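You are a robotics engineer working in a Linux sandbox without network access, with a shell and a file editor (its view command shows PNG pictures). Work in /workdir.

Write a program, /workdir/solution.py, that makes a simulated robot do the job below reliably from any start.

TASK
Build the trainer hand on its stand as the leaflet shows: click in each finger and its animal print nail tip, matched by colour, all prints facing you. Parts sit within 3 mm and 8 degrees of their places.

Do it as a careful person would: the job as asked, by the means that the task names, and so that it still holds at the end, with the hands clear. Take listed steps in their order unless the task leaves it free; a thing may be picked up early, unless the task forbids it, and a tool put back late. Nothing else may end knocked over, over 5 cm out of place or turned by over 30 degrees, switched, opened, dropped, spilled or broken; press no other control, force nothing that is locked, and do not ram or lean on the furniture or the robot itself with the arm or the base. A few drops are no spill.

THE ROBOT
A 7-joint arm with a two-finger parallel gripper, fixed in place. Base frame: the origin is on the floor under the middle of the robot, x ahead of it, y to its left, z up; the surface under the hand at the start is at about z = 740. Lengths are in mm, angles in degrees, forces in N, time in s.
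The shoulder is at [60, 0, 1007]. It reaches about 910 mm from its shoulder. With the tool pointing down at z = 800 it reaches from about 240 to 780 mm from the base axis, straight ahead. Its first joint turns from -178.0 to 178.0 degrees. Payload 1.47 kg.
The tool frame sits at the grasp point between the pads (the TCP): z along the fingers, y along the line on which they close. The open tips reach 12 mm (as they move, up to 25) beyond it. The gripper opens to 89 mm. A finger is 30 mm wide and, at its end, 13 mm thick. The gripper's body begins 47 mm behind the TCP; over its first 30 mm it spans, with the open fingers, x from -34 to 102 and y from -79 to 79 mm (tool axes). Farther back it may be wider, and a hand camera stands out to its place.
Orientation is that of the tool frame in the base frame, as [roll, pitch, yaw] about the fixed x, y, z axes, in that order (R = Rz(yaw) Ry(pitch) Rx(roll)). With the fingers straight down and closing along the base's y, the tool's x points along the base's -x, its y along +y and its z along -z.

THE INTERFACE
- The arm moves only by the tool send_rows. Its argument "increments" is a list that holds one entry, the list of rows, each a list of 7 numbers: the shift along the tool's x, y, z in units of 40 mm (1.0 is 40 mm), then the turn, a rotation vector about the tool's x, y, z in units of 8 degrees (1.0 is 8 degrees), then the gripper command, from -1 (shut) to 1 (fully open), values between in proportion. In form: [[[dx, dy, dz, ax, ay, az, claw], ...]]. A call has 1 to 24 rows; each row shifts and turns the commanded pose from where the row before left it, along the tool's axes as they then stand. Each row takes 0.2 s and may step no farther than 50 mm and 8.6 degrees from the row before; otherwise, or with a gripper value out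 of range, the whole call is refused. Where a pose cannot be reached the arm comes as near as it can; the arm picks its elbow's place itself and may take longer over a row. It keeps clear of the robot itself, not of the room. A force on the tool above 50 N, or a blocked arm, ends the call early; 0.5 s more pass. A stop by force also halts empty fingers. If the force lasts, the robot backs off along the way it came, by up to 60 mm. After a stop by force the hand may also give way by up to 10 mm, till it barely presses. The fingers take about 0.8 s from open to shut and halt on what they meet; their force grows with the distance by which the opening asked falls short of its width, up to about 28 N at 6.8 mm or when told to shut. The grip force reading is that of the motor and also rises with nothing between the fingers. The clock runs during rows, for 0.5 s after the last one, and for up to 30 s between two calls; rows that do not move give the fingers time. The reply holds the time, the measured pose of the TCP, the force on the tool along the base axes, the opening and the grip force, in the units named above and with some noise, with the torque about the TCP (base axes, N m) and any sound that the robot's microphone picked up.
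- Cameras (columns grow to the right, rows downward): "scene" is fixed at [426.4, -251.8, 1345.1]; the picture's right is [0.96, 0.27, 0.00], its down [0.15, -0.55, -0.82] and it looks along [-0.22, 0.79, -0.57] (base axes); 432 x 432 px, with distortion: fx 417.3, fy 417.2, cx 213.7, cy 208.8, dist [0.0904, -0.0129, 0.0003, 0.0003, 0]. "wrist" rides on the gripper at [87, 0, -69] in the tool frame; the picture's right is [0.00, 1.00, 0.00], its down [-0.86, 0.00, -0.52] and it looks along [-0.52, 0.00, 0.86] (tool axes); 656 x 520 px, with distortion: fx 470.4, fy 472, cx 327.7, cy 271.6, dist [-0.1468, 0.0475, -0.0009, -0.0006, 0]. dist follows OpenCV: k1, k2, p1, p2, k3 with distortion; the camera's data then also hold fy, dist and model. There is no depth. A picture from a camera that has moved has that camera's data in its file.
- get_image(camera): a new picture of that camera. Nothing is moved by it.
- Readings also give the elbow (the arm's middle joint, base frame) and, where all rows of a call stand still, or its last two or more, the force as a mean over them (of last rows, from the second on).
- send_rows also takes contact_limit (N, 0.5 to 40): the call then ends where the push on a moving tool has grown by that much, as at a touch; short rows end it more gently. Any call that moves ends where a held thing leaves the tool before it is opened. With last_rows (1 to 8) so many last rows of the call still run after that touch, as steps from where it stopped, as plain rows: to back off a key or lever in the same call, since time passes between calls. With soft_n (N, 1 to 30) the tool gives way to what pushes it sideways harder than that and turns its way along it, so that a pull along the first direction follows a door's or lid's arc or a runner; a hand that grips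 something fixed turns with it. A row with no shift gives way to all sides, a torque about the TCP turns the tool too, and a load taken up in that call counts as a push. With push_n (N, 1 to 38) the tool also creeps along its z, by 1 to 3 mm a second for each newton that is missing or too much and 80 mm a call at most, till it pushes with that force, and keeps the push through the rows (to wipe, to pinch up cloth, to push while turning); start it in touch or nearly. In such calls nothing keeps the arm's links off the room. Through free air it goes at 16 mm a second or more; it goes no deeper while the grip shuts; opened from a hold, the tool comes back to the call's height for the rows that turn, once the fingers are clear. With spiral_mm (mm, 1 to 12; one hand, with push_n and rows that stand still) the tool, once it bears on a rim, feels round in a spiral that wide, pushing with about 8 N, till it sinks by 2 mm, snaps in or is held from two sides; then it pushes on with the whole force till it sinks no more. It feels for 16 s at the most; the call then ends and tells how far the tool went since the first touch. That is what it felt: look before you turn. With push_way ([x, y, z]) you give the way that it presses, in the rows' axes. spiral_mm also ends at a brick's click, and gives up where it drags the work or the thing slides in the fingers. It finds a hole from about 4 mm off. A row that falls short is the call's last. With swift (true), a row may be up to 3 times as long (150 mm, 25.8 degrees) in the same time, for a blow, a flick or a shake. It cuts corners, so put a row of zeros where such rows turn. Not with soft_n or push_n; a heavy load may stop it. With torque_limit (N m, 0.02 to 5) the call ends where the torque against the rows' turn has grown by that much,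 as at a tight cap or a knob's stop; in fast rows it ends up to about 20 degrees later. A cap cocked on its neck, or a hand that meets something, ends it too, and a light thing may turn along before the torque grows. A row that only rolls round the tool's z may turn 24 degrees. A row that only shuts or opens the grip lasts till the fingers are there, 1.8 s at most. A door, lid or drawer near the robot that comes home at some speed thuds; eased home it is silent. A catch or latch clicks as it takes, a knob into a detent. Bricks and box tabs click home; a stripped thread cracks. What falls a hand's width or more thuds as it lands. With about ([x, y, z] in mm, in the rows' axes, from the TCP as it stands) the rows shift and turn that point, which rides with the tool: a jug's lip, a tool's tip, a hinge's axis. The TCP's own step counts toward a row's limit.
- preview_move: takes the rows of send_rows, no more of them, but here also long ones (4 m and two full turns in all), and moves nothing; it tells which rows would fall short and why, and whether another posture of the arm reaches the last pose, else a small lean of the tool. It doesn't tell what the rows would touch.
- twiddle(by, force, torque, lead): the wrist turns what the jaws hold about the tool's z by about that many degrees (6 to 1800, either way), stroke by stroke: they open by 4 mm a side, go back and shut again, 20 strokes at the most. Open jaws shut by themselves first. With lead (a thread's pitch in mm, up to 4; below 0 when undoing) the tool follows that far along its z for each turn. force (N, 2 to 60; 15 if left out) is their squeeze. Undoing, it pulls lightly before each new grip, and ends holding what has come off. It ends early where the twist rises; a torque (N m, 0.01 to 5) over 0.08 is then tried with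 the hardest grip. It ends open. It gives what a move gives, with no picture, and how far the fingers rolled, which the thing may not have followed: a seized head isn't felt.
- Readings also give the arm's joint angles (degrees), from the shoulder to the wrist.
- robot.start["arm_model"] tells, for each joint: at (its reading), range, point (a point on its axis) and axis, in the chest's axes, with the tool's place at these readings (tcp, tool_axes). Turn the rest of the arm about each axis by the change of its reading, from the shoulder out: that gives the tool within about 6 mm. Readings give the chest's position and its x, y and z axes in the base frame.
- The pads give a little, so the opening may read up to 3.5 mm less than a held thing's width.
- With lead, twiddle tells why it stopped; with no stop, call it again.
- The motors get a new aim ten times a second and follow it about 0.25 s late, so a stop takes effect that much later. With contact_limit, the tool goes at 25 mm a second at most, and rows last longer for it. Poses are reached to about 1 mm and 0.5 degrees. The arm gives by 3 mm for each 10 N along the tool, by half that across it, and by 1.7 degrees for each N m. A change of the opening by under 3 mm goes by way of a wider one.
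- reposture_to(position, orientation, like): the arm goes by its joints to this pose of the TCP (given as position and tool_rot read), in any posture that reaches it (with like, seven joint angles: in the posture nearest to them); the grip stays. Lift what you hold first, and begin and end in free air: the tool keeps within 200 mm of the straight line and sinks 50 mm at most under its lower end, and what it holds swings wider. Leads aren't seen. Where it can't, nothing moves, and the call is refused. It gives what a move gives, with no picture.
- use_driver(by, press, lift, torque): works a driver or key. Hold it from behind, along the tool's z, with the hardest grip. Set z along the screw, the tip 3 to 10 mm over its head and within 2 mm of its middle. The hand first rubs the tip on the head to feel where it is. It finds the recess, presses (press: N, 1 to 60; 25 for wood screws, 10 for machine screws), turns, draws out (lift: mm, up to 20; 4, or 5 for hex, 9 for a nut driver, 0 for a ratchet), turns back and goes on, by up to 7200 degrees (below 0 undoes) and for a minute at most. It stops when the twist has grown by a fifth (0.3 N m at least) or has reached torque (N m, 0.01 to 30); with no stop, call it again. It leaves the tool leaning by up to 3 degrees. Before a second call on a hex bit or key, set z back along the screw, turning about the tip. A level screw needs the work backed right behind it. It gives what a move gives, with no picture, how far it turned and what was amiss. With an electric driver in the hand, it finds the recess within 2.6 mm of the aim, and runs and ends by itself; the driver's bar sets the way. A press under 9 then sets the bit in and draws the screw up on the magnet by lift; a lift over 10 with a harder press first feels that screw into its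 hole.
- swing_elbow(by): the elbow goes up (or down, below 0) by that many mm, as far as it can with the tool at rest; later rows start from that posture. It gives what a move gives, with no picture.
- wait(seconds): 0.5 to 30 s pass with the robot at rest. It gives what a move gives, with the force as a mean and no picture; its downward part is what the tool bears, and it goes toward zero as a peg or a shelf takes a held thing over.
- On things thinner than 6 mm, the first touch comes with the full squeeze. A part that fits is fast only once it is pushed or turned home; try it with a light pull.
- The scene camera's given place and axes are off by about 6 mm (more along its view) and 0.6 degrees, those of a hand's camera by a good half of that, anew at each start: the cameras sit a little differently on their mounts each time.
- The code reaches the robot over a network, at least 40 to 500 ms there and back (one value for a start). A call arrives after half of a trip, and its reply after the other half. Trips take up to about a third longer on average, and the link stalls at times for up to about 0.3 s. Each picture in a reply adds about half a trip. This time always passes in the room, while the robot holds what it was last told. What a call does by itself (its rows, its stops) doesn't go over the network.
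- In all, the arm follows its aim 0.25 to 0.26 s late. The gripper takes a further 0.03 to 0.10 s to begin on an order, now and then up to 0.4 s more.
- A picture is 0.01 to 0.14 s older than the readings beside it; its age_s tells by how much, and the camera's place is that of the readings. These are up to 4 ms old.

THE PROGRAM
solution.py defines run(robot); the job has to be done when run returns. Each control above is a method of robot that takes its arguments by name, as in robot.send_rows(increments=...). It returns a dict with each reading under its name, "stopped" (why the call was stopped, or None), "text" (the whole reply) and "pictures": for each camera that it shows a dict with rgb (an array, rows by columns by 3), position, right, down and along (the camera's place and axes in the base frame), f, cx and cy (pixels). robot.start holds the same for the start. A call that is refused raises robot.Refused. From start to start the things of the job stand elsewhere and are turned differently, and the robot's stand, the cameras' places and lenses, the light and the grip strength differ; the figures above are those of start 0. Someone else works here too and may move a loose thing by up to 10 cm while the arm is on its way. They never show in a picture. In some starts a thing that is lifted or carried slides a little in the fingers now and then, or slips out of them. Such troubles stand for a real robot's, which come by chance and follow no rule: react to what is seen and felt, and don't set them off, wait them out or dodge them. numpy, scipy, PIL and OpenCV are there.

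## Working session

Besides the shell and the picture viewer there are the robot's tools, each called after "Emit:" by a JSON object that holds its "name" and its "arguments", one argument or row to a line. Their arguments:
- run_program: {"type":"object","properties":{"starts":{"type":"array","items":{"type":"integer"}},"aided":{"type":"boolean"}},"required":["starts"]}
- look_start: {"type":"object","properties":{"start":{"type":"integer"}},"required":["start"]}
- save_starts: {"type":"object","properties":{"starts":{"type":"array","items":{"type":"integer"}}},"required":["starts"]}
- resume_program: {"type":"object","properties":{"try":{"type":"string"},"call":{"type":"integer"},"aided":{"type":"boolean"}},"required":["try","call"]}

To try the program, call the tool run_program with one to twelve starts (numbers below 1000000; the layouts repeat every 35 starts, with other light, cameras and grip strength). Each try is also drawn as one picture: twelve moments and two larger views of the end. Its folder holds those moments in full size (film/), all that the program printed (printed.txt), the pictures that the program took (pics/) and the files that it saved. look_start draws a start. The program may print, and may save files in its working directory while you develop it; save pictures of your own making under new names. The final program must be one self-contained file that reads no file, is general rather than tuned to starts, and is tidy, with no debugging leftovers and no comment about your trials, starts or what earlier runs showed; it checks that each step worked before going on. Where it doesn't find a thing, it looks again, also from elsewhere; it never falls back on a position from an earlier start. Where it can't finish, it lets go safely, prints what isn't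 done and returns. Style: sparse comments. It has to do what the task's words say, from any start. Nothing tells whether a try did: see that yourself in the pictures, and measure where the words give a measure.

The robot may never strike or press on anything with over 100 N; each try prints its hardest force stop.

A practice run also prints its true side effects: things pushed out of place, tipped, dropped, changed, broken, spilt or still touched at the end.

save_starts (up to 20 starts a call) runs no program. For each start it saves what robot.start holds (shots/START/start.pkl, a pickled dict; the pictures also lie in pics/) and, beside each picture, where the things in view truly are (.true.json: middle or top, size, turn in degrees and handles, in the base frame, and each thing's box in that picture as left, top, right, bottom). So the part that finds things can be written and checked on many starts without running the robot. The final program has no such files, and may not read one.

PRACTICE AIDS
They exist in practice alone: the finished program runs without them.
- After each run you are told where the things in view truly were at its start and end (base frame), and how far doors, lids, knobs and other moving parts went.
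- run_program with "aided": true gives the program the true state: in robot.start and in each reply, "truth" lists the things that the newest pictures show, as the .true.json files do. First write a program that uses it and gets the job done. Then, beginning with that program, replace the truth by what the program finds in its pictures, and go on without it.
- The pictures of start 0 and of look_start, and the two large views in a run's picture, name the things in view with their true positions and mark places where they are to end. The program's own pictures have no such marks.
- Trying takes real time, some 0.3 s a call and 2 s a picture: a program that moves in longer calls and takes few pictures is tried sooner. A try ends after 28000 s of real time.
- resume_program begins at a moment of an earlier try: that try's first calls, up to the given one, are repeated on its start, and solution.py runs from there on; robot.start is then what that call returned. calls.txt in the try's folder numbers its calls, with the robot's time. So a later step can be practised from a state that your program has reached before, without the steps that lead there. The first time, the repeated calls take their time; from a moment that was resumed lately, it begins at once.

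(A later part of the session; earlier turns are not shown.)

```bash
cd /workdir/dev; cat src/a_geometry.py src/b_models.py src/d_arm.py
```

```text
"""Builds the trainer hand: palm onto the stand, five fingers, five nail tips.

Part frames: x runs from the thumb to the little finger, the prints face -y, z is up.
"""
from collections import Counter
from contextlib import suppress
from functools import cached_property
from itertools import product

import cv2
import numpy as np
from numpy.linalg import inv, norm
from scipy.spatial import cKDTree
from scipy.spatial.transform import Rotation

TABLE = 740.0
X, Y, UP = np.eye(3)


class Trouble(Exception):
    """A step that could not be done."""


# ---------------------------------------------------------------- geometry

def unit(v):
    return v / (norm(v, axis=-1, keepdims=True) + 1e-12)


def pose(p=(0, 0, 0), R=np.eye(3)):
    T = np.eye(4)
    T[:3, :3], T[:3, 3] = R, p
    return T


def turn(axis, degrees):
    return cv2.Rodrigues(np.radians(degrees) * np.asarray(axis, float))[0]


def turn_of(R):
    return Rotation.from_matrix(R[:3, :3]).as_rotvec(degrees=True)


def twist(x):
    return pose(x[:3], turn(x[3:], 1))


def untwist(T):
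    return np.r_[T[:3, 3], turn_of(T)]


def apply(T, points):
    return np.asarray(points) @ T[:3, :3].T + T[:3, 3]


def shifted(T, by):
    return pose(T[:3, 3] + by, T[:3, :3])


def upright(p, yaw):
    return pose(p, turn(UP, yaw))


def heading(degrees):
    return turn(UP, degrees)[:, 0]


def bearing(v):
    return float(np.degrees(np.arctan2(v[1], v[0])))


def wrap(degrees):
    return (degrees + 180) % 360 - 180


def angle(A, B):
    return norm(turn_of(A[:3, :3].T @ B[:3, :3]))


def distance(A, B):
    return norm(A[:3, 3] - B[:3, 3])


def between(A, B, step=40, turn_step=8):
    shift, spin = B[:3, 3] - A[:3, 3], turn_of(A[:3, :3].T @ B[:3, :3])
    n = int(max(norm(shift) / step, norm(spin) / turn_step) - 1e-6) + 1
    return [pose(A[:3, 3] + shift * t, A[:3, :3] @ turn(spin, t)) for t in np.arange(1, n + 1) / n]


def box_cloud(low, high, step):
    axes = [np.linspace(a, b, int((b - a) / step) + 2) for a, b in zip(low, high)]
    grid = np.stack(np.meshgrid(*axes), -1).reshape(-1, 3)
    return grid[(np.isclose(grid, low) | np.isclose(grid, high)).any(1)]


# ---------------------------------------------------------------- the kit's shapes

YELLOW, WHITE, ORANGE, GREEN, PINK, SKIN, GREY, DARK, HOLE, HAND, TOP, OTHER, UNKNOWN = range(13)
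FINGER_NAMES = ["thumb", "index finger", "middle finger", "ring finger", "little finger"]
PRINT_NAMES = ["leopard", "zebra", "tiger", "snake", "cheetah"]

STAND_TOP, STAND_PEG = 18.0, 43.0
SOCKETS = np.array([[-62.4, 0, 83.7], [-33.2, 0, 121], [-11, 0, 124], [11.2, 0, 121], [33.4, 0, 118]])
SOCKET_RADII = [11.6, 10.6, 10.5, 10.3, 9.9]
# height, middle, half width and half thickness
PALM_BODY = [(0, 0, 29.5, 21.5), (10, -0.5, 27.8, 20.5), (20, -1.5, 29.1, 19.8), (30, -3, 30.9, 19.3),
             (40, -2.2, 35.2, 18.7), (55, -0.7, 40.3, 17.7), (70, 0, 43.4, 16), (85, 0, 44.9, 13.9),
             (104, 0, 44.6, 9.1)]

FINGER_PEG, BAND, DOME, LEDGE, NAIL_BED, SLOT_Y = 13.0, 6.1, 9.2, 17.6, -2.7, -4.2
FINGER_LENGTHS = [50.5, 65.6, 73.3, 67.2, 50.7]
BAND_RADII = [11.3, 10.1, 10.2, 10.0, 9.4]
# middle line and radius at equal steps from the band to the dome
FINGER_BENDS = [[-1.2, -3.4, -5.5, -7.7, -9.1, -9.4, -9.4, -9.4, -9.4],
                [-0.2, -1.5, -2.4, -3.6, -4.4, -4.7, -4.7, -4.7, -4.7],
                [0.0, -0.2, -0.5, -0.6, -0.8, -0.9, -0.9, -0.9, -0.9],
                [0.3, 0.6, 1.0, 1.4, 1.7, 1.9, 1.9, 1.9, 1.9],
                [1.4, 2.8, 4.4, 6.2, 7.3, 7.5, 7.5, 7.5, 7.5]]
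FINGER_RADII = [[11.1, 11.0, 11.3, 10.7, 9.6, 9.0, 8.9, 8.7, 8.5],
                [10.2, 9.7, 10.3, 9.9, 9.2, 8.9, 8.8, 8.6, 8.1],
                [10.2, 10.0, 10.3, 9.9, 9.2, 9.0, 8.8, 8.6, 8.1],
                [9.7, 9.6, 10.0, 9.5, 8.9, 8.9, 8.7, 8.6, 8.1],
                [9.2, 9.7, 9.8, 9.1, 9.1, 8.9, 8.8, 8.6, 8.3]]

NAIL_LENGTH, NAIL_TAB = 29.1, 7.0
NAIL_WIDTHS = [(0, 6.1), (2.9, 6.7), (7.3, 6.9), (13.1, 6.9), (18.1, 6.8), (22.2, 6.3), (25.4, 5.0),
               (27.7, 3.2), (28.8, 1.5), (NAIL_LENGTH, 0.5)]
HOLDER_TOP = 20.0
FINGER_HOLDER, TIP_HOLDER = (112, 24), (85.3, 20)
FINGER_PITCH, TIP_PITCH = 44.5, 35.5


class Mesh:
    """Triangles with a material each; 'plain' ones hide things but give no edges to match."""

    def __init__(self):
        self.V, self.F = np.zeros((0, 3)), np.zeros((0, 3), int)
        self.material, self.plain = np.zeros(0, int), np.zeros(0, bool)

    def loft(self, rings, material, plain=False):
        k, n = np.shape(rings)[:2]
        row = len(self.V) + np.arange(k - 1)[:, None] * n
        a, b = row + np.arange(n), row + (np.arange(n) + 1) % n
        faces = np.stack([np.stack([a, b, b + n], -1), np.stack([a, b + n, a + n], -1)], 2)
        self.V = np.vstack([self.V, np.reshape(rings, (-1, 3))])
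        self.F = np.vstack([self.F, faces.reshape(-1, 3)])
        self.material = np.r_[self.material, np.repeat(np.broadcast_to(material, k - 1), 2 * n)]
        self.plain = np.r_[self.plain, np.repeat(np.broadcast_to(plain, k - 1), 2 * n)]
        return self

    def block(self, x, y, a, b, low, high, material, plain=False):
        sizes = [(low, 0), (low, 1), (high, 1), (high, 0)]
        return self.loft([oblong(x, y, z, a * s, b * s, 4) for z, s in sizes], material, plain)

    def done(self, crease=40):
        _, first, index = np.unique(np.round(self.V, 4) + 0.0, axis=0, return_index=True, return_inverse=True)
        F = first[index.ravel()][self.F]
        N = np.cross(self.V[F[:, 1]] - self.V[F[:, 0]], self.V[F[:, 2]] - self.V[F[:, 0]])
        real = norm(N, axis=1) > 1e-7
        self.F, self.material, self.plain = F[real], self.material[real], self.plain[real]
        self.N, self.area = unit(N[real]), norm(N[real], axis=1) / 2
        edges = np.sort(np.stack([self.F, np.roll(self.F, -1, 1)], -1).reshape(-1, 2), 1)
        order = np.lexsort(edges.T)
        edges, face = edges[order], order // 3
        pair = np.flatnonzero((edges[1:] == edges[:-1]).all(1))
        pair = pair[~self.plain[face[pair]] & ~self.plain[face[pair + 1]]]
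        self.edges, self.sides = edges[pair], np.stack([face[pair], face[pair + 1]], 1)
        a, b = self.sides.T
        bent = (self.N[a] * self.N[b]).sum(1) < np.cos(np.radians(crease))
        self.sharp = bent | (self.material[a] != self.material[b])
        self.middle = (self.V.min(0) + self.V.max(0)) / 2
        self.radius = norm(self.V - self.middle, axis=1).max()
        return self

    def samples(self, n):
        """Points spread over the surface, and their faces."""
        total = np.cumsum(self.area)
        face = np.searchsorted(total, (np.arange(n) + 0.5) / n * total[-1])
        weights = np.random.default_rng(0).dirichlet(np.ones(3), n)
        return (self.V[self.F[face]] * weights[..., None]).sum(1), face

    def facing(self, eye):
        return ((eye - self.V[self.F[:, 0]]) * self.N).sum(1) > 0

    def cast(self, to_camera, rays):
        """The first face that each ray (x/z, y/z) meets, and its depth."""
        face, depth = np.full(len(rays), -1), np.full(len(rays), np.inf)
        V = apply(to_camera, self.V)
        f = np.flatnonzero(self.facing(inv(to_camera)[:3, 3]) & (V[self.F, 2].min(1) > 5))
        if not len(f):
            return face, depth
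        z = V[self.F[f], 2]
        corners = V[self.F[f], :2] / z[..., None]
        low, high = corners.min(1), corners.max(1)
        near = np.flatnonzero(((rays >= low.min(0)) & (rays <= high.max(0))).all(1))
        x, y = rays[near, :1], rays[near, 1:]
        i, j = np.nonzero((x >= low[:, 0]) & (x <= high[:, 0]) & (y >= low[:, 1]) & (y <= high[:, 1]))
        i = near[i]
        d = corners[j] - rays[i, None]
        a, b = np.roll(d, -1, 1), np.roll(d, -2, 1)
        w = a[..., 0] * b[..., 1] - a[..., 1] * b[..., 0]
        w = w / (w.sum(1, keepdims=True) + 1e-30)
        inside = (w >= -1e-9).all(1) & (w.sum(1) > 0.5)
        i, j = i[inside], j[inside]
        hit = 1 / (w[inside] / z[j]).sum(1)
        order = np.argsort(-hit)
        face[i[order]], depth[i[order]] = f[j[order]], hit[order]
        return face, depth


def oval(x, y, z, a, b, n=32, power=1.0):
    t = (np.arange(n) + 0.5) * 2 * np.pi / n
    c, s = np.cos(t), np.sin(t)
    return np.stack([x + a * np.sign(c) * abs(c) ** power, y + b * np.sign(s) * abs(s) ** power, np.full(n, z)], 1)


def circle(x, z, r, n=32):
    return oval(x, 0, z, r, r, n)


def oblong(x, y, z, a, b, n=32):
    return oval(x, y, z, a, b, n, 0)


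def stand_mesh():
    disc = [circle(0, z, r, 64) for z, r in ((0, 60), (STAND_TOP - 2, 60), (STAND_TOP, 58), (STAND_TOP, 0))]
    peg = [(STAND_TOP, 9.15, 5.4), (STAND_PEG - 2, 9.15, 5.4), (STAND_PEG, 6.85, 3.1), (STAND_PEG, 0, 0)]
    return Mesh().loft(disc, DARK).loft([oblong(0, 0, *ring, 4) for ring in peg], GREY).done(47)


def palm_mesh():
    body = [(0, 0, 0, 0)] + PALM_BODY + [(PALM_BODY[-1][0], 0, 0, 0)]
    mesh = Mesh().loft([oval(x, 0, z, a, b, power=0.77) for z, x, a, b in body], SKIN)
    slant = turn(Y, -52.7)
    mesh.loft([circle(0, 0, r) @ slant.T + [x, 0, z] for x, z, r in ((-28, 41.2, 16.5), (-62, 67.1, 12))], SKIN, True)
    for colour, ((x, _, z), r) in enumerate(zip(SOCKETS, SOCKET_RADII)):
        low = z - 21 if colour == YELLOW else 92
        rings = [circle(x, low, 0), circle(x, low, r), circle(x, z - 6.2, r), circle(x, z, r),
                 oblong(x, 0, z, 6.05, 4.75), oblong(x, 0, z - 1, 5.1, 3.8), oblong(x, 0, z - 2, 5.1, 3.8),
                 oblong(x, 0, z - 13, 5.1, 3.8), oblong(x, 0, z - 13, 0, 0)]
        mesh.loft(rings, [SKIN, SKIN, colour, SKIN, SKIN, HOLE, HOLE, HOLE], [False] * 6 + [True] * 2)
    return mesh.done()


def slot_of(colour):
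    return np.array([FINGER_BENDS[colour][-1], SLOT_Y, FINGER_LENGTHS[colour] - LEDGE])


def finger_mesh(colour):
    slot, top = slot_of(colour), FINGER_LENGTHS[colour] - DOME
    knots = np.linspace(BAND, top, 9)
    rings = [oblong(0, 0, z, a, b) for z, a, b in
             ((-FINGER_PEG, 0, 0), (-FINGER_PEG, 3.5, 2.4), (1 - FINGER_PEG, 4.5, 3.4), (0, 4.5, 3.4))]
    rings += [circle(0, z, BAND_RADII[colour]) for z in (0, BAND)]
    below = [(z, 1) for z in np.r_[knots[knots < slot[2] - 1], slot[2]]]
    above = [(z, 1) for z in (slot[2], (slot[2] + top) / 2)]
    above += [(top + DOME * np.sin(a), np.cos(a)) for a in np.linspace(0, np.pi / 2, 7)]
    for k, (z, scale) in enumerate(below + above):
        r = scale * np.interp(z, knots, FINGER_RADII[colour])
        rings.append(oval(np.interp(z, knots, FINGER_BENDS[colour]), 0, z, r, 0.98 * r))
        if k >= len(below):
            rings[-1][:, 1] = np.maximum(rings[-1][:, 1], NAIL_BED)
    materials = [GREY, GREY, GREY, SKIN, colour, colour] + [SKIN] * (len(rings) - 7)
    mouth = [oblong(slot[0], slot[1], slot[2] + 0.02, a, b, 4) for a, b in ((3.7, 1.25), (0, 0))]
    under = oblong(slot[0], slot[1], slot[2], 3.7, 1.25, 4)
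    return Mesh().loft(rings, materials).loft([under] + mouth, HOLE).done()


def nail_mesh(colour):
    rings = []
    for z, half in NAIL_WIDTHS:
        x = np.linspace(-half, half, 9)
        y = -1.94 + 3.07 * (x / 7) ** 2 + 0.2 * (z / NAIL_LENGTH) ** 2
        rings.append(np.c_[np.r_[x, x[::-1]], np.r_[y, y[::-1] + 0.9], np.full(18, z)])
    rings = [(rings[0] + rings[0][::-1]) / 2] + rings + [(rings[-1] + rings[-1][::-1]) / 2]
    return Mesh().loft(rings, colour).block(0, 0, 3.25, 1.0, -NAIL_TAB, 4, GREY).done(170)


def holder_mesh(size):
    return Mesh().block(0, 0, *size, 0, HOLDER_TOP, DARK).done()


class Thing:
    """A part with its pose T, in the base frame or, while it is held, in the tool frame; it rides on its base."""

    def __init__(self, name, mesh, colour=None, rolls=(), stands=True):
        self.name, self.mesh, self.colour = name, mesh, colour
        self.put(None)
        self.points = mesh.samples(int(np.clip(mesh.area.sum() / 10, 200, 2500)))[0]
        self.skin = np.vstack([mesh.V, mesh.samples(5000)[0]])
        self.main = np.bincount(mesh.material, mesh.area).argmax()
        self.rests = [np.eye(4)] * stands + [self.lying(roll) for roll in rolls]
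        self.probes = self.make_probes()

    def put(self, T, base=None, held=None):
        self.base, self.held, self.fast, self.views = base, held, False, []
        self.T = T

    @property
    def T(self):
        frame = self.base.T if self.base else np.eye(4)
        return None if frame is None or self.local is None else frame @ self.local

    @T.setter
    def T(self, T):
        self.local = inv(self.base.T) @ T if self.base else T

    @property
    def root(self):
        """The thing that this one is fast to, directly or through others, or else itself."""
        return self.base.root if self.fast else self

    def lying(self, roll):
        centre = self.points.mean(0)
        turns = [turn(X, pitch) @ turn(UP, roll) for pitch in range(70, 111)]
        R = min(turns, key=lambda R: ((centre - self.mesh.V) @ R[2]).max())
        return pose([0, 0, -(self.mesh.V @ R[2]).min()], R)

    def make_probes(self, n=150):
        """Points, normals and materials: of the body, of its coloured marks, and of a halo round it."""
        rng = np.random.default_rng(1)
        P, face = self.mesh.samples(8000)
        N, material, tree = self.mesh.N[face], self.mesh.material[face], cKDTree(P)
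        bare = tree.query(P + 8 * N)[0] > 6.5
        groups = [bare & (material == self.main), bare & (material < SKIN) & (material != self.main)]
        groups = [rng.permutation(np.flatnonzero(g))[:n] for g in groups if g.any()]
        out = unit(rng.normal(size=(5 * n, 3)))
        around = self.mesh.middle + 1.5 * (rng.permutation(P)[:5 * n] - self.mesh.middle) + self.mesh.radius * out
        away, nearest = tree.query(around)
        halo = np.flatnonzero(away > 0.3 * self.mesh.radius)
        out = unit(around - P[nearest])[halo]
        return [(P[g], N[g], material[g]) for g in groups] + [(P[nearest[halo]] + 3.5 * out, out, None)]

    @property
    def middle(self):
        return apply(self.T, self.mesh.middle)

    @property
    def cloud(self):
        return apply(self.T, self.points)

    @property
    def standing(self):
        return self.T[2, 2] > 0.9

# ---------------------------------------------------------------- the arm

OPEN, REACH = 89.0, 722.0


def tip_reach(opening):
    """How far the jaws' tips lie beyond the TCP."""
    return np.sqrt(55 ** 2 - (opening / 2 - 9) ** 2) - 29.8


def hand_boxes(opening):
    """Middles and half sizes of boxes round the hand, in the tool frame; the first four are the jaws."""
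    y, z = max(opening, 0) / 2, tip_reach(opening)
    boxes = []
    for a, b in (([-15, y, z - 40], [15, y + 13, z]), ([-19, y, z - 50], [19, y + 24, z - 28]),
                 ([-19, 0, -75], [19, max(y + 35, 58), z - 45])):
        boxes += [(a, b), ([a[0], -b[1], a[2]], [b[0], -a[1], b[2]])]
    boxes += [([-33, -52, -80], [33, 52, -47]), ([-40, -56, -175], [40, 56, -80]), ([70, -18, -105], [110, 18, -62]),
              ([30, -10, -125], [80, 10, -85]), ([-58, -25, -125], [-30, 25, -76])]
    boxes = np.array(boxes, float)
    return boxes.mean(1), (boxes[:, 1] - boxes[:, 0]) / 2


def jaws_mesh(opening):
    """The jaws as they look: a pad on a plate, with a rib and a link behind it."""
    mesh, y, z = Mesh(), max(opening, 0) / 2 + 0.3, tip_reach(opening)
    for side in (-1, 1):
        mesh.block(0, side * (y + 1.1), 14.7, 1.1, z - 40, z - 1.0, HAND)
        mesh.block(0, side * (y + 4.8), 15.3, 2.6, z - 18, z - 1.45, HAND)
        mesh.block(0, side * (y + 5.6), 15.6, 3.5, z - 40, z - 17.9, HAND, True)
        mesh.block(0, side * (y + 12), 19, 12, z - 50, z - 38, HAND, True)
    return mesh.done(170)


def hand_heights(T, opening):
    """How far each of the hand's boxes is above the table."""
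    middle, half = hand_boxes(opening)
    return T[..., 2, :3] @ middle.T - abs(T[..., 2, :3]) @ half.T + T[..., 2, 3:] - TABLE


def hand_gap(T, opening, cloud, most=40):
    """The least distance of the hand from the cloud."""
    middle, half = hand_boxes(opening)
    P = (cloud - T[:3, 3]) @ T[:3, :3]
    P = P[(abs(P - [26, 0, -75]) < np.array([84, 80, 101]) + most).all(1)]
    for m, h in zip(middle, half):
        d = abs(P - m) - h
        most = norm(np.maximum(d[d.max(1) < most], 0), axis=1).min(initial=most)
    return most


class Kinematics:
    def __init__(self, start):
        model, chest, axes = start["arm_model"], np.array(start["chest position"]), np.array(start["chest axes"]).T
        self.at = np.radians(model["at"])
        self.low, self.high = np.radians(np.array(model["range"]) + [4, -4]).T
        self.low[3], self.high[3] = np.radians([30, 160])
        self.points, self.axes = np.array(model["point"]) @ axes.T + chest, unit(np.array(model["axis"]) @ axes.T)
        tool_axes = Rotation.from_matrix(axes @ np.array(model["tool_axes"]).T).as_matrix()
        self.tool = pose(axes @ model["tcp"] + chest, tool_axes)
        self.skew = np.cross(np.eye(3)[None], self.axes[:, None])
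        self.shoulder = self.points[1]

    def forward(self, q):
        """The tool's pose, and a point and the direction of each joint's axis."""
        d = (q - self.at)[:, None, None]
        M = np.tile(np.eye(4), (7, 1, 1))
        M[:, :3, :3] += np.sin(d) * self.skew + (1 - np.cos(d)) * self.skew @ self.skew
        M[:, :3, 3] = self.points - (M[:, :3, :3] @ self.points[..., None])[..., 0]
        for i in range(1, 7):
            M[i] = M[i - 1] @ M[i]
        R = M[:, :3, :3]
        return M[6] @ self.tool, (R @ self.points[..., None])[..., 0] + M[:, :3, 3], (R @ self.axes[..., None])[..., 0]

    def track(self, T, q, rounds=40, relax=4):
        """Joint angles near q that reach T, or None."""
        q = np.clip(q, self.low, self.high)
        for i in range(rounds):
            tool, points, axes = self.forward(q)
            error = np.r_[(T[:3, 3] - tool[:3, 3]) / 300, np.radians(turn_of(T[:3, :3] @ tool[:3, :3].T))]
            if error @ error < 1e-6 and i >= relax:
                return q
            J = np.vstack([np.cross(axes, tool[:3, 3] - points).T / 300, axes.T])
            pull = -q * [0, 0, 0.3, 0, 0.08, 0, 0] * (i < relax)
            for _ in range(2):
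                step = pull + J.T @ np.linalg.solve(J @ J.T + 2e-4 * np.eye(6), error - J @ pull)
                free = ~(((q <= self.low) & (step < 0)) | ((q >= self.high) & (step > 0)))
                if free.all():
                    break
                J, pull = J * free, pull * free
            q = np.clip(q + step * min(1, 0.5 / (abs(step).max() + 1e-9)), self.low, self.high)
        return None

    def wrist(self, T):
        return T[..., :3, 3] - 247 * T[..., :3, 2] - self.shoulder

    def postures(self, T):
        """Easy postures that reach T, the easiest first."""
        if norm(self.wrist(T)) > REACH:
            return []
        azimuth = bearing(self.wrist(T))
        roll = wrap(azimuth - bearing(T[:3, 0] * (1 - T[2, 2]) + T[:3, 2] * T[2, 0]))
        rolls = [roll] + [roll - np.sign(roll) * 360] * int(abs(roll) > 130)
        found = [self.track(T, np.radians([azimuth, 23, 0, 97, 0, 52, r])) for r in rolls]
        return sorted((q for q in found if q is not None and self.strain(q) < 3), key=self.strain)

    @staticmethod
    def strain(q):
        d = np.degrees(q)
        over = np.maximum([(abs(d[6]) - 150) / 30, (50 - d[3]) / 20, (d[3] - 145) / 15], 0)
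        return (d[2] / 50) ** 2 + (d[4] / 70) ** 2 + over @ over

    def stages(self, a, b):
        """Postures on the way from a to b, between which the tool strays little from a straight line."""
        P = np.array([self.forward(q)[0][:3, 3] for q in np.linspace(a, b, 9)])
        if norm(P - np.linspace(P[0], P[-1], 9), axis=1).max() < 130 and P[:, 2].min() > P[[0, -1], 2].min() - 30:
            return [b]
        return self.stages(a, (a + b) / 2) + self.stages((a + b) / 2, b)

    def drawn_in(self, T):
        """T, shifted towards or away from the shoulder until it is well within reach."""
        d = self.wrist(T)
        r = np.hypot(*d[:2])
        near, far = np.sqrt(max(340 ** 2 - d[2] ** 2, 200 ** 2)), np.sqrt(max(680 ** 2 - d[2] ** 2, 200 ** 2))
        return shifted(T, np.r_[d[:2], 0] / r * (np.clip(r, near, far) - r))

    def links_gap(self, q, cloud):
        """The least distance of the forearm and the wrist from the table and from the cloud."""
        T, points, axes = self.forward(q)
        top, gap = T[:3, 3] - 247 * T[:3, 2], 100
        for a, b, r in ((points[5] - 330 * axes[4], points[5], 75), (points[5], top, 62),
                        (top, T[:3, 3] - 175 * T[:3, 2], 52)):
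            P = cloud[cloud[:, 2] > min(a[2], b[2]) - r - 40] - a
            t = np.clip(P @ (b - a) / ((b - a) @ (b - a)), 0, 1)
            gap = min(gap, min(a[2], b[2]) - r - TABLE, norm(P - t[:, None] * (b - a), axis=1).min(initial=200) - r)
        return gap


class Arm:
    def __init__(self, robot):
        self.robot, self.kin, self.mount = robot, Kinematics(robot.start), np.eye(4)
        self.heard = ""
        self.read(robot.start)
        self.take_aim()
        self.width, self.tint = OPEN, np.zeros(3)

    def read(self, reply):
        self.reply, self.opening, self.q = reply, reply["opening"], np.radians(reply["joint angles"])
        self.T = pose(reply["position"], Rotation.from_euler("xyz", reply["tool_rot"], degrees=True).as_matrix())
        self.force = np.array(reply.get("mean force", reply["force"]))
        self.heard += reply.get("heard") or ""
        return reply

    def take_aim(self):
        self.aim = self.T.copy()

    def bumped(self):
        return "blocked" in (self.reply["stopped"] or "") or any("leant on" in key for key in self.reply)

    def follow(self, path, **options):
        """Runs through the poses; False if the call was stopped or fell short."""
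        for i in range(0, len(path), 24):
            rows = []
            for T in path[i:i + 24]:
                step = untwist(inv(self.aim) @ T) / [40, 40, 40, 8, 8, 8]
                rows.append(step.tolist() + [float(np.clip(2 * self.width / OPEN - 1, -1, 1))])
                self.aim = T
            reply = self.read(self.robot.send_rows(increments=[rows], **options))
            if self.bumped():
                raise Trouble("the arm touched something")
            if reply["stopped"] or any(key.startswith("out of reach") for key in reply):
                self.take_aim()
                return False
        if {"push_n", "soft_n"} & set(options):
            self.take_aim()
        return True

    def line(self, T, step=40, rest=0, **options):
        return self.follow(between(self.aim, T, step) + [T] * rest, **options)

    def settle(self, T, within=0.7, tries=4):
        """Goes to a near pose and corrects what the readings show."""
        self.line(T, 8, rest=1)
        for _ in range(tries):
            if distance(self.T, T) < within and angle(self.T, T) < 0.5:
                break
            self.aim = self.aim @ twist(0.7 * untwist(inv(self.aim) @ self.T))
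            self.line(T, 8, rest=1)

    def stay(self, rows, **options):
        return self.follow([self.aim] * rows, **options)

    def grip(self, width, rows=1):
        self.width = width
        self.stay(rows)

    def swing(self, T, q):
        try:
            turned = Rotation.from_matrix(T[:3, :3]).as_euler("xyz", degrees=True)
            self.read(self.robot.reposture_to(position=T[:3, 3].tolist(), orientation=turned.tolist(),
                                              like=np.degrees(q).tolist()))
        except self.robot.Refused:
            return False
        if self.reply["stopped"] or distance(self.T, T) > 3:
            self.take_aim()
            return False
        self.aim = T
        return True

    def gap(self, T, q, cloud, load):
        opening = self.opening if load else self.width
        gap = min(hand_gap(T, opening, cloud), hand_heights(T, opening).min(), self.kin.links_gap(q, cloud))
        if load is not None:
            P = load.cloud[::4] @ T[:3, :3].T + T[:3, 3]
            near = cloud[norm(cloud - P.mean(0), axis=1) < load.mesh.radius + 50]
            gap = min(gap, P[:, 2].min() - TABLE, cKDTree(near).query(P)[0].min() - 2 if len(near) else 50)
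        return gap

    def route(self, goal, cloud, load):
        """Legs to the goal that keep clear of the cloud: (pose, None) is straight, (pose, q) is by the joints."""
        kin, start = self.kin, self.aim
        ends = kin.postures(goal)
        if not ends:
            return None
        first, last = self.gap(start, self.q, cloud, load), self.gap(goal, ends[0], cloud, load)

        def clear(T, q, margin):
            need = min(margin, first + 0.2 * distance(T, start), last + 0.2 * distance(T, goal)) - 3
            return self.gap(T, q, cloud, load) >= need

        def straight(A, B, q):
            margin = 20 if angle(A, B) > 1 or abs(A[2, 3] - B[2, 3]) < 0.9 * distance(A, B) else 7
            for T in between(A, B, 20):
                q = kin.track(T, q, 12, 1)
                if q is None or not clear(T, q, margin):
                    return None
            return q

        def by_joints(q, end, raised):
            stops = [q, *(np.maximum(s - np.radians(up) * np.eye(7)[1], kin.low) for s, up in zip((q, end), raised) if up), end]
            for a, b in zip(stops, stops[1:]):
                if not all(clear(kin.forward(s)[0], s, 35) for s in np.linspace(a, b, int(abs(b - a).max() / 0.06) + 2)[1:]):
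                    return []
            return [s for a, b in zip(stops, stops[1:]) for s in kin.stages(a, b)]

        low = min(start[2, 3], goal[2, 3])
        for raised, lift in product(((0, 0), (0, 12), (12, 12), (0, 25), (25, 25)), (0, 30, 60, 100, 150, 200, 260, 320)):
            A, B = [kin.drawn_in(shifted(T, UP * (low + lift - T[2, 3]))) if low + lift > T[2, 3] + 1 else T
                    for T in (start, goal)]
            q = straight(start, A, self.q)
            if q is None:
                continue
            before, after = [(A, None)] * (A is not start), [(goal, None)] * (B is not goal)
            if angle(A, B) < 50 and not any(raised):
                end = straight(A, B, q)
                end = None if end is None else straight(B, goal, end)
                if end is not None and kin.strain(end) < kin.strain(ends[0]) + 0.4:
                    return before + [(B, None)] + after
            for end in ends:
                above = kin.track(B, end)
                stops = above is not None and straight(B, goal, above) is not None and by_joints(q, above, raised)
                if stops:
                    return before + [(kin.forward(s)[0], s) for s in stops[:-1]] + [(B, above)] + after
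        return None

    def travel(self, goal, cloud, load):
        legs = self.route(goal, cloud, load)
        if legs is None:
            return False
        path = []
        for T, q in legs:
            if q is None:
                path += between(path[-1] if path else self.aim, T, 30 if load else 45)
                continue
            if (path and not self.follow(path)) or not self.swing(T, q):
                return False
            path = []
        return self.follow(path + [goal] * 2)

    def picture(self):
        return View(self.robot.get_image(camera="wrist")["pictures"]["wrist"], self.opening, self.mount, self.tint)
```

```bash
cd /workdir/dev; cat src/e_bench.py src/f_plan.py
```

```text
# ---------------------------------------------------------------- what is on the table

ON_TABLE = np.array([3, 3, 0.4, 0.15, 0.15, 4])
IN_SEAT = np.array([1.5, 1.5, 0.8, 1.5, 1.5, 6])
LOOSE = np.array([3, 3, 1.5, 8, 8, 8])
IN_HAND = np.array([3, 1.5, 3, 4, 5, 4])
SQUARE_IN_HAND = np.array([2, 1.2, 3, 2, 3, 0.5])
MOUNT_DOUBT = np.array([4, 4, 6, 0.5, 0.5, 0.5])
CELL = 5.0


def spun(T, yaw):
    return T @ upright([0, 0, 0], yaw)


def peg_yaw(view, stand):
    """The direction in which the bright top of the stand's peg is longest."""
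    xy = np.mgrid[-15:15.1:0.5, -15:15.1:0.5].reshape(2, -1).T
    uv = view.project(np.c_[xy, np.full(len(xy), STAND_PEG - 2)] + stand[:3, 3])
    u, v = np.clip(uv + 0.5, 0, view.size - 1).astype(int).T
    light = view.image[v, u].sum(1)
    dark, bright = np.percentile(light, [40, 90])
    weights = np.clip((light - dark) / (bright - dark + 1) * 4 - 1, 1e-6, 1)
    return bearing(np.linalg.eigh(np.cov(xy.T, aweights=weights))[1][:, 1])


class Bench:
    def __init__(self):
        self.stand = Thing("stand", stand_mesh())
        self.finger_holder = Thing("finger holder", holder_mesh(FINGER_HOLDER))
        self.tip_holder = Thing("tip holder", holder_mesh(TIP_HOLDER))
        self.palm = Thing("palm", palm_mesh(), rolls=(0, 180, 90, 270))
        self.fingers = [Thing(name, finger_mesh(c), c, (0, 180, 60, 300, 120, 240), False)
                        for c, name in enumerate(FINGER_NAMES)]
        self.nails = [Thing(name + " nail tip", nail_mesh(c), c, (0, 180), False) for c, name in enumerate(PRINT_NAMES)]
        white_last = [YELLOW, ORANGE, GREEN, PINK, WHITE]
        self.things = [self.stand, self.finger_holder, self.tip_holder, self.palm]
        self.things += [self.fingers[c] for c in white_last] + [self.nails[c] for c in white_last]
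        self.room, self.ghosts = np.zeros((0, 3)), {}

    def known(self, *but):
        return [t for t in self.things if t.T is not None and t not in but]

    def cloud(self, *but):
        return np.vstack([self.room] + [t.cloud for t in self.known(*but) if not t.held])

    def hazards(self):
        """All that the arm keeps clear of: also the last places of things that have not been found again."""
        return np.vstack([self.cloud()] + [apply(T, t.points) for t, (_, T) in self.ghosts.items() if t.T is None])

    def join(self):
        """A palm that sits on the stand is one thing with it from then on."""
        if self.palm.base is self.stand:
            self.palm.put(self.palm.T)
            self.stand.put(self.palm.T @ pose(-UP * STAND_TOP), self.palm)
            self.stand.fast = True

    def home(self, part):
        """What the part belongs on, and its pose there in that thing's frame."""
        if part is self.palm:
            return self.stand, pose([0, 0, STAND_TOP])
        if part in self.fingers:
            return self.palm, pose(SOCKETS[part.colour])
        return self.fingers[part.colour], pose(slot_of(part.colour))

    def holes(self, part, yaws=(0,)):
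        """The free holes of the part's holder, as (holder, pose)."""
        holder, pitch = (self.finger_holder, FINGER_PITCH) if part in self.fingers else (self.tip_holder, TIP_PITCH)
        if part.colour is None or holder.T is None:
            return []
        holes = [holder.T @ pose([k * pitch, 0, HOLDER_TOP]) for k in range(-2, 3)]
        others = [t for t in self.known(part) if t.base is holder]
        return [(holder, spun(T, yaw)) for T in holes for yaw in yaws if all(distance(T, t.T) > 10 for t in others)]

    def seats(self, part):
        """The (base, pose) places to try first: where the thing last was on the table, the stand, or its holder."""
        last = [self.ghosts[part]] if part in self.ghosts and self.ghosts[part][0] is None else []
        if part is self.palm and self.stand.T is not None:
            return last + [(self.stand, self.stand.T @ upright(UP * STAND_TOP, yaw)) for yaw in range(0, 360, 6)]
        return last + self.holes(part)

    @staticmethod
    def doubt(thing):
        if thing.held:
            return SQUARE_IN_HAND if thing.held.square else IN_HAND
        return IN_SEAT if thing.base else ON_TABLE if thing.T[2, 2] > 0.999 else LOOSE

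    def sights(self, thing, views):
        others = [t for t in self.known(thing) if t.main != DARK or thing.main == DARK]
        sights = [(view, view.unexplained(others)) for view in views]
        if thing.main == DARK:
            for _, labels in sights:
                labels[(labels <= SKIN) & (labels != WHITE)] = UNKNOWN
        return sights

    def fit(self, thing, views, base, T, reaches=(10, 6, 3, 2, 2)):
        """Fits the thing from that pose on; gives the share of its edges that were found, and the pose."""
        thing.base, thing.T = base, T
        return refine([(thing, views, self.doubt(thing))], self.known(), reaches)[0], thing.T

    def resting_places(self, thing, spots):
        """Each way in which the thing may rest, with the spots where it may: on the table, on a low thing, or leaning."""
        if thing is self.palm and self.stand.fast:
            yield pose(UP * STAND_TOP), spots
            return
        yield from ((rest, spots) for rest in thing.rests)
        lows = [t for t in self.known() if t.main == DARK and thing.main != DARK and len(spots)]
        if lows:
            away = cKDTree(np.vstack([t.cloud[:, :2] for t in lows])).query(spots)[0]
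            rests = [rest for rest in thing.rests if rest[2, 2] < 0.9][:2]
            yield from ((shifted(rest, UP * (STAND_TOP + HOLDER_TOP) / 2), spots[away < 5]) for rest in rests)
            for rest, pitch in product(rests, (1, -1, 2, -2)):
                T = pose(R=turn(X, pitch * 600 / (thing.mesh.radius + 5))) @ rest
                yield shifted(T, -UP * apply(T, thing.mesh.V)[:, 2].min()), spots[away < thing.mesh.radius]

    def locate(self, thing, views, spots):
        """Looks for the thing in its seats and over the spots; True if it is found."""
        thing.put(None)
        sights, fits, top = self.sights(thing, views), [(0, 0, None, None)], 0
        for rest, spots in [(None, spots), *self.resting_places(thing, spots)]:
            lenient = 0.55 if rest is None and thing in self.nails else 1
            options = self.seats(thing) if rest is None else [(None, T) for T in search(thing, rest, spots, sights)]
            scores = likeness(thing, np.array([T for _, T in options]), sights) if options else np.zeros(0)
            top = scores.max(initial=max(top, 0.13 * lenient))
            for k in [k for k in np.argsort(-scores)[:2] if scores[k] > 0.6 * top]:
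                share, T = self.fit(thing, views, *options[k])
                score = likeness(thing, T[None], sights)[0]
                fits += [(share + 0.15 * score, share, options[k][0], T)] * int(share > 0.45 * lenient and score > 0.15 * lenient)
            if max(fit[1] for fit in fits) > 0.68:
                break
        _, share, base, T = max(fits, key=lambda fit: fit[0])
        backwards = share and thing.main == DARK and T[:2, 1] @ T[:2, 3] < 0
        thing.put(spun(T, 180) if backwards else T, base)
        thing.views = list(views)
        return T is not None

    @staticmethod
    def slides(thing, view):
        """Poses that the held thing may have slid to in the jaws."""
        T, P = thing.T, thing.cloud
        pivot = pose(P[np.argsort(norm(P - UP * (tip_reach(view.opening) - 8), axis=1))[:len(P) // 5]].mean(0))
        down, swing = -view.tool[2, :3] * [1, 0, 1], unit(np.cross(Y, T[:3, 2]))
        slides = [pose(down * by, turn(Y, tilt)) for by, tilt in product((0, 4, 8), (0, 10, -10, 22, -22))][1:]
        slides += [pose(R=turn(swing, by)) for by in (7, -7, 15, -15) if not thing.held.square]
        return [pivot @ slide @ inv(pivot) @ T for slide in slides]

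    def look_alikes(self, thing):
        """Poses that look much like the thing's from afar."""
        T = thing.T
        if thing.base is self.finger_holder:
            return [spun(T, 180)]
        if thing.colour is not None and thing.base is None and not thing.held:
            core, rests = thing.points.mean(0), [thing.lying(roll) for roll in range(0, 360, 30 if thing in self.fingers else 180)]
            rests = [spun(np.eye(4), bearing(T[:, 2]) - bearing(rest[:, 2])) @ rest for rest in rests]
            return [shifted(rest, apply(T, core) - apply(rest, core)) for rest in rests]
        return []

    def inspect(self, thing, views, look_alikes=False):
        """Refits the thing to the views; gives the share of its edges that they show."""
        if thing.standing and not thing.held:
            thing.T = upright(thing.T[:3, 3], bearing(thing.T[:, 0]))
        start, options = thing.T, self.look_alikes(thing) if look_alikes else []
        slides = self.slides(thing, views[0]) if thing.held else []
        fits = [self.fit(thing, views, thing.base, T) for T in [start] + options]
        if max(fit[0] for fit in fits) < 0.7 and len(views) == 1:
            fits += [self.fit(thing, views, thing.base, start, (40, 6, 3, 2))]
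        fits += [self.fit(thing, views, thing.base, T) for T in slides * int(max(fit[0] for fit in fits) < 0.6)]
        merits = [fits[0][0] + 0.04] + [share * (share > 0.5 or not thing.held) for share, _ in fits[1:]]
        best = fits[int(np.argmax(merits))][1]
        share, thing.T = self.fit(thing, views, thing.base, best, (3, 2, 2))
        return share

    def shows(self, thing, view):
        """Whether the view has the thing's colour where it should be."""
        P, N, material = thing.probes[0]
        T = view.parent(thing) @ thing.T
        facing = (unit(apply(T, P)) * (N @ T[:3, :3].T)).sum(1) < -0.3
        found = view.read(view.labels, apply(T, P[facing]))
        return np.mean((found == material[facing]) | ((found == DARK) & (thing.main == WHITE))) > 0.45

    def gone(self, view):
        """The things in whose place the view shows mostly bare table."""
        labels = view.unexplained([])
        for thing in self.known(*self.nails):
            found = view.read(labels, apply(view.parent(thing), thing.cloud))
            if not thing.held and (found == TOP).sum() > 0.6 * max((found != UNKNOWN).sum(), 0.5 * len(found)):
                yield thing

    def lose(self, thing):
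        """Forgets where the thing is, with all that is fast to it or sits on it."""
        self.ghosts.update({t: (t.base, t.T) for t in self.known() if not t.held})
        thing = thing.root
        for rider in self.things:
            if rider.base and rider.base.root is thing and not rider.fast:
                self.lose(rider)
        if not thing.held:
            thing.put(None)

    def calibrate(self, views):
        """Fits the camera's mount to the jaws in these views and to all that has been seen."""
        jaws = Thing("jaws", views[0].hand)
        jaws.put(np.eye(4), held=True)
        targets = [(t, t.views, self.doubt(t)) for t in self.known() if t.views and t not in self.nails]
        if targets:
            return refine(targets + [(jaws, views[:2], np.full(6, 0.2))], self.known(), (5, 3, 2, 2), MOUNT_DOUBT)
        view, shifts = views[0], np.mgrid[-10:11, -10:11, -14:15].reshape(3, -1).T
        grey = cv2.GaussianBlur(np.mean([v.image[..., 1] for v in views], 0), (0, 0), 2)
        P, _, normal, _ = outline(view, jaws, [], 6)
        u, v = np.moveaxis(np.clip(view.pixels(P - shifts[:, None]), 0, view.size - 1).astype(int), -1, 0)
        down, right = np.gradient(grey)
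        contrast = np.sqrt(abs(right[v, u] * normal[:, 0] + down[v, u] * normal[:, 1])).sum(1)
        view.mount[:] = view.mount @ pose(shifts[contrast.argmax()])
        return refine([(jaws, views, np.full(6, 0.01))], [], (5, 3, 2), MOUNT_DOUBT * [1, 1, 1, 0.01, 0.01, 0.01])


def ground(sights, xy):
    """Which of the places show bare table in some view, and which show something else in any."""
    points = np.c_[xy.reshape(-1, 2), np.full(xy.size // 2, TABLE)]
    found = np.array([view.read(labels, apply(inv(view.T), points)) for view, labels in sights])
    return (found == TOP).any(0).reshape(xy.shape[:-1]), (found != UNKNOWN).any(0).reshape(xy.shape[:-1])


class Table:
    """The table's top as a grid: rows go from the front edge to the back, columns to the left."""

    def __init__(self, views):
        sights = [(view, view.unexplained([])) for view in views]
        xy = np.moveaxis(np.mgrid[-400:1100:CELL, -300:1200:CELL], 0, -1)
        hull = cv2.convexHull(xy[self.largest(ground(sights, xy)[0])].astype(np.float32))[:, 0]
        sides = np.roll(hull, -1, 0) - hull
        front = sides[np.argmin(hull[:, 0] * sides[:, 1] - hull[:, 1] * sides[:, 0])]
        self.yaw = wrap(bearing(front))
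        self.back, self.left = heading(self.yaw + 90)[:2], heading(self.yaw + 180)[:2]
        depth, side = np.mgrid[(hull @ self.back).min():1050:CELL, -700:(hull @ self.left).max():CELL]
        self.xy = depth[..., None] * self.back + side[..., None] * self.left
        self.bare = self.largest(ground(sights, self.xy)[0])
        self.spots = self.xy[cv2.distanceTransform((~self.bare).astype(np.uint8), cv2.DIST_L2, 5) * CELL < 70]

    @staticmethod
    def largest(mask):
        mask = cv2.morphologyEx(mask.astype(np.uint8), cv2.MORPH_OPEN, np.ones((3, 3)))
        _, labels, stats, _ = cv2.connectedComponentsWithStats(mask)
        return labels == 1 + stats[1:, cv2.CC_STAT_AREA].argmax() if len(stats) > 1 else labels < 0

    def obstacles(self, views, things):
        """Points on all that is not kit: it rises behind the last bare place, and a wall ends the table."""
        bare, seen = ground([(view, view.unexplained(things)) for view in views], self.xy)
        in_view = ground([(view, view.unexplained([])) for view in views], self.xy)[1]
        kit = cKDTree(np.vstack([t.cloud[:, :2] for t in things])).query(self.xy, distance_upper_bound=12)[0] < 12
        taken = ~(self.largest(bare) | kit | (in_view & ~seen))
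        taken[:4] = False
        taken = cv2.morphologyEx(taken.astype(np.uint8), cv2.MORPH_OPEN, np.ones((3, 3))) > 0
        rows = np.arange(len(taken))[:, None]
        height = np.minimum(20 + 1.5 * CELL * (rows - np.maximum.accumulate(rows * ~taken)), 270)
        some = np.zeros_like(taken)
        some[::2, ::2] = True
        some &= taken & (norm(self.xy, axis=2) < 1050) & (self.xy[..., 1] > -100)
        rim = some & (cv2.erode(taken.astype(np.uint8), np.ones((5, 5))) == 0)
        points = [np.c_[self.xy[some], TABLE + height[some]]]
        points += [np.c_[self.xy[rim & (height > z)], np.full((rim & (height > z)).sum(), TABLE + z)] for z in range(5, 270, 15)]
        wall = self.xy[0, -1] + np.arange(-300, 700, 25)[:, None] * self.back
        return np.vstack(points + [np.c_[wall, np.full(len(wall), TABLE + z)] for z in range(10, 700, 25)])


# ---------------------------------------------------------------- grasps

HOVER, PLAY, REGRASP = 45.0, 3.5, 5.0


def alike(A, B):
    return distance(A, B) < 8 and angle(A, B) < 13


class Grasp:
    """The tool's pose T in the part's frame, and the part's width there.

    A square grasp lines the part up with the pads; for a touch grasp the jaws come down on what it lies on.
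    """

    def __init__(self, T, width, cost):
        self.T, self.width, self.cost = T, width, cost
        self.square = self.touch = False


def grasp_at(part, point, closing, up, tilt, x, depth, cost, align=0):
    """The tool leans by tilt about the closing line; the point lies at x across the jaws, depth behind their tips.

    With align, the closing line turns about up to where the part is narrowest between the pads.
    """
    closing = unit(closing)
    across = unit(np.cross(up, closing))
    R = np.stack([across, closing, np.cross(across, closing)], 1) @ turn(Y, tilt)
    P = part.skin - point
    P = P[(abs(P @ R[:, 0] + x) < 15) & (abs(P @ R[:, 2] - depth + 20) < 20)]
    swings = np.radians(np.arange(-12, 13, 2) if align else [0])[:, None]
    lines = closing * np.cos(swings) + across * np.sin(swings)
    y = lines @ P.T
    k = np.argmin(np.ptp(y, axis=1) + 1.5 * abs(swings[:, 0]))
    if swings[k]:
        return grasp_at(part, point, lines[k], up, tilt, x, depth, cost, align - 1)
    width = np.ptp(y[k])
    return Grasp(pose(point + R @ [-x, y[k].min() + width / 2, depth - tip_reach(width)], R), width, cost)


def low_grasps(part, rest, point, closing, tilts, cost, offsets=(0,), align=3):
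    """Grasps on a lying part, with the jaws' lowest corner just above what it lies on."""
    up, floor, found = rest[2, :3], max(apply(rest, part.mesh.V)[:, 2].min(), TABLE), []
    height = apply(rest, point)[2] - floor
    above = 1.8 * (height > 4)
    below = min(height - above, 12)
    for side, tilt, offset in product((1, -1), tilts, offsets):
        sin, cos = abs(np.sin(np.radians(tilt))), np.cos(np.radians(tilt))
        x = -np.sign(tilt) * max(15 - below / (2 * sin + 1e-6), 0)
        depth = (below - (15 - abs(x)) * sin) / cos
        grasp = grasp_at(part, point, side * closing, up, tilt, x + offset, depth, cost + abs(offset) / 10, align)
        rise = max(floor + above - TABLE - hand_heights(rest @ grasp.T, grasp.width)[:2].min(), 0)
        grasp.T, grasp.cost, grasp.touch = shifted(grasp.T, up * rise), grasp.cost + 0.5 * rise, not above
        found += [grasp] * int(rise < 0.6 * below and grasp.width < OPEN - 2)
    return found


def top_grasps(bench, part):
    """Grasps that suit the part when it stands."""
    if part is bench.palm:
        point, options = UP * 104, [(tilt, 0, 11) for tilt in (0, 15, -15, 30, -30)]
    elif part in bench.nails:
        point, options = UP * (NAIL_LENGTH - 4), list(product((0, 12, -12), (0, 5, -5), [5]))
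    else:
        point = slot_of(part.colour) * [1, 0, 1] + 6 * UP
        options = list(product([0], (0, 5, -5, 9, -9), (3.5, 1))) + list(product((15, -15), (0, 5, -5), [1]))
    found = [grasp_at(part, point, closing, UP, tilt, x, depth, abs(tilt) / 15 + abs(x) / 20 + (depth < 2) / 2)
             for closing in (Y, -Y) for tilt, x, depth in options]
    for grasp in found:
        grasp.square = True
    if part in bench.fingers:
        found += [grasp_at(part, point - 6 * UP, closing, UP, tilt, x, 11, 2 + abs(tilt) / 30 + abs(x) / 15)
                  for closing, tilt, x in product((X, -X, Y, -Y), (0, 15, -15, 30, -30), (0, 6, -6))]
    return found


def lying_grasps(bench, part, rest):
    """Grasps that suit the pose which the part lies in."""
    up = rest[2, :3]
    level = unit(np.cross(up, UP))
    if part is bench.palm:
        return [grasp for z, cost in ((14, 0), (112, 1))
                for grasp in low_grasps(part, rest, UP * z, level, (0, 20, -20, 30, -30, 40, -40, 50, 58), cost, align=0)]
    if part in bench.nails:
        return [grasp for z, tilts, cost in ((19.5, (44, 48, 51, 54, 57), 0), (11, (0, 15, -15, 30), 0.3))
                for grasp in low_grasps(part, rest, UP * z, level, tilts, cost, align=0)]
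    tip = slot_of(part.colour) * [1, 0, 1]
    found = low_grasps(part, rest, tip + 2 * UP, level, (32, 38, 44, 50, 54, 58, 61, 64), 0)
    for point in (tip, np.array([FINGER_BENDS[part.colour][2], 0, tip[2] / 3]), UP * BAND / 2):
        found += low_grasps(part, rest, point, level, (0, 12, -12, 24, -24) + (36, 48) * (point is not tip), 0.3)
    for z in (BAND / 2, -7):
        found += low_grasps(part, rest, UP * z, level, (0, 10, -10), 1, (10, -10))
    dome = tip + UP * (LEDGE - DOME)
    span = dome + UP * FINGER_PEG
    middle = dome + unit(span) * DOME / 2 - span / 2
    span -= up * (span @ up)
    found += low_grasps(part, rest, middle, span, (22, -22, 30, -30, 38, -38, 46, -46), 3, align=0)
    for swing in (0, 7, -7, 13, -13):
        room = 10.5 - norm(span) / 2 * np.sin(np.radians(abs(swing)))
        found += low_grasps(part, rest, middle, turn(up, swing) @ span, (0, 7, -7, 14, -14), 3 + abs(swing) / 5,
                            (0, room / 2, -room / 2, room, -room), 0)
    return found


class Planner:
    """Finds the grasp and the place for a part's next move: home, or to where it can be gripped anew."""

    def __init__(self, bench, table, arm, part, failed):
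        self.bench, self.table, self.kin, self.part, self.failed = bench, table, arm.kin, part, failed
        self.below = shifted(arm.aim, -UP * HOVER)
        self.cloud = bench.cloud(part)

    def in_reach(self, T, grasp, least=0.9):
        """For one or many poses of the part: the tool points down, clears the table and is not too far away."""
        tool = T @ grasp.T
        wrist, heights = self.kin.wrist(tool), hand_heights(tool, grasp.width)
        near = np.maximum(norm(wrist, axis=-1), norm(wrist + UP * HOVER, axis=-1)) < REACH
        tips = heights[..., :2].min(-1) > least - 2 * (grasp.touch & (T[..., 2, 2] < 0.9))
        return near & tips & (heights[..., 2:].min(-1) > least + 1.6) & (tool[..., 2, 2] < -0.2)

    def effort(self, T, grasp, least=0.9):
        """How awkward it is to hold the part at T by this grasp; infinite if that can't be done."""
        if not self.in_reach(T, grasp, least):
            return np.inf
        tool, opening = T @ grasp.T, min(grasp.width + 2 * PLAY, OPEN)
        above, heights, touch = shifted(tool, UP * HOVER), hand_heights(tool, grasp.width), grasp.touch and T[2, 2] < 0.9
        near, gap = self.cloud[norm(self.cloud - tool[:3, 3], axis=1) < 260], 8
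        near = near[near[:, 2] > TABLE + heights[:2].min() + 1.5] if touch else near
        for height in (0, 20, HOVER):
            gap = hand_gap(shifted(tool, UP * height), opening, near, gap)
            if gap < least:
                return np.inf
        if min(hand_gap(shifted(tool, UP * height), grasp.width, near, 5) for height in (70, 100, 130)) < min(gap, 4):
            return np.inf
        own = apply(T, self.part.points)
        if grasp is not self.part.held and min(hand_gap(shifted(tool, UP * z), opening, own) for z in (0, 10, 25, HOVER)) < 0.4:
            return np.inf
        failures = sum(distance(tool, T) < 20 and angle(tool, T) < 16 for T in self.failed)
        sight = unit(apply(above, CAMERA[:3, 3]) - T[:3, 3])
        along = (near - T[:3, 3]) @ sight
        hidden = ((along > 15) & (norm(near - T[:3, 3] - along[:, None] * sight, axis=1) < 3)).any()
        for q in self.kin.postures(tool):
            room = self.kin.links_gap(q, self.cloud)
            if room > 9 and self.kin.track(above, q, 12, 1) is not None:
                tight = 0.05 * (8 - gap) ** 2 + np.maximum([2 - gap, 5.5 - heights[2:].min(), 24 - room], 0) @ [4, 2, 0.4]
                return tight + self.kin.strain(q) + 2 * hidden + failures ** 2
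        return np.inf

    def bonus(self, T, grasp):
        """The grasp that the hand is already over is preferred."""
        return 1.5 * alike(T @ grasp.T, self.below)

    def easiest(self, T, grasps):
        """The best of the grasps for the part at T, or None."""
        costs = [grasp.cost + self.effort(T, grasp) - self.bonus(T, grasp) for grasp in grasps]
        return grasps[int(np.argmin(costs))] if min(costs) < np.inf else None

    def clearings(self, rest):
        """Places on the bare table, well away from all else, for the part to rest as it did, or for the palm to stand."""
        table, part = self.table, self.part
        inland = cv2.distanceTransform(np.pad(table.bare, 1).astype(np.uint8), cv2.DIST_L2, 5)[1:-1, 1:-1] * CELL
        xy, inland = table.xy[table.bare], inland[table.bare] - part.mesh.radius
        room = cKDTree(self.cloud[:, :2]).query(xy)[0] - part.mesh.radius
        merit = np.minimum(room, 60) + 0.3 * np.minimum(inland, 80) - 1e3 * ((room < 15) | (inland < 20))
        merit -= 0.2 * abs(norm(xy - self.kin.shoulder[:2], axis=1) - 490)
        merit -= sum(0.07 * norm(xy - T[:2, 3], axis=1) for T in (rest, self.bench.home(part)[0].T) if T is not None)
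        rests = [rest] * int(rest[2, 2] < 0.9) + part.rests[:part is self.bench.palm]
        rests = [shifted(T, -np.r_[apply(T, part.mesh.middle)[:2], apply(T, part.mesh.V)[:, 2].min()]) for T in rests]
        poses = []
        for _ in range(4):
            if merit.max(initial=-1e3) > -500:
                spot = xy[merit.argmax()]
                merit[norm(xy - spot, axis=1) < 90] = -1e3
                poses += [upright([*spot, TABLE], yaw) @ T for T in rests for yaw in range(0, 360, 30)]
        return [(None, T) for T in poses]

    def plan(self, goals, rest):
        """The moves (grasp, base, pose) that bring the part to a goal; it lies at rest, or lay there and is held."""
        bench, part, held = self.bench, self.part, self.part.held
        grasps = [held] * bool(held) + top_grasps(bench, part) + (lying_grasps(bench, part, rest) if rest[2, 2] < 0.9 else [])
        places = [(part.base, rest)] + bench.holes(part, (0, 180)) + self.clearings(rest)
        first_goal, places = len(places), places + goals
        cost = np.array([grasp.cost for grasp in grasps])
        way = np.array([distance(T, rest) + distance(T, goals[0][1]) for _, T in places]) / 400
        # efforts are guessed, and worked out only along the cheapest way
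        poses, least = np.array([T for _, T in places]), [0.1 if grasp is held else 0.9 for grasp in grasps]
        efforts = np.where([self.in_reach(poses, *args) for args in zip(grasps, least)], 0.3, np.inf).T
        sure, bonus = np.zeros(efforts.shape, bool), np.zeros(efforts.shape)
        bonus[0] = [self.bonus(rest, grasp) for grasp in grasps]
        efforts -= bonus
        if held:
            efforts[0], sure[0] = np.r_[0, cost[1:] + np.inf], True
        while True:
            to_go = np.r_[np.full(first_goal, np.inf), np.zeros(len(goals))]
            for _ in range(5):
                onward = (efforts + (to_go + way)[:, None]).min(0) + cost
                to_go[:first_goal] = (efforts[:first_goal] + onward).min(1) + REGRASP
            if to_go[0] == np.inf:
                return []
            steps, place = [], 0
            while place < first_goal:
                g = (efforts[place] + onward).argmin()
                steps += [(place, g), ((efforts[:, g] + to_go + way).argmin(), g)]
                place = steps[-1][0]
            doubtful = [step for step in steps if not sure[step]]
            if not doubtful:
                return [(grasps[g], *places[place]) for place, g in steps[1::2]]
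            place, g = min(doubtful, key=lambda step: step[0] % first_goal)
            efforts[place, g] = self.effort(places[place][1], grasps[g], least[g]) - bonus[place, g]
            sure[place, g] = True
```

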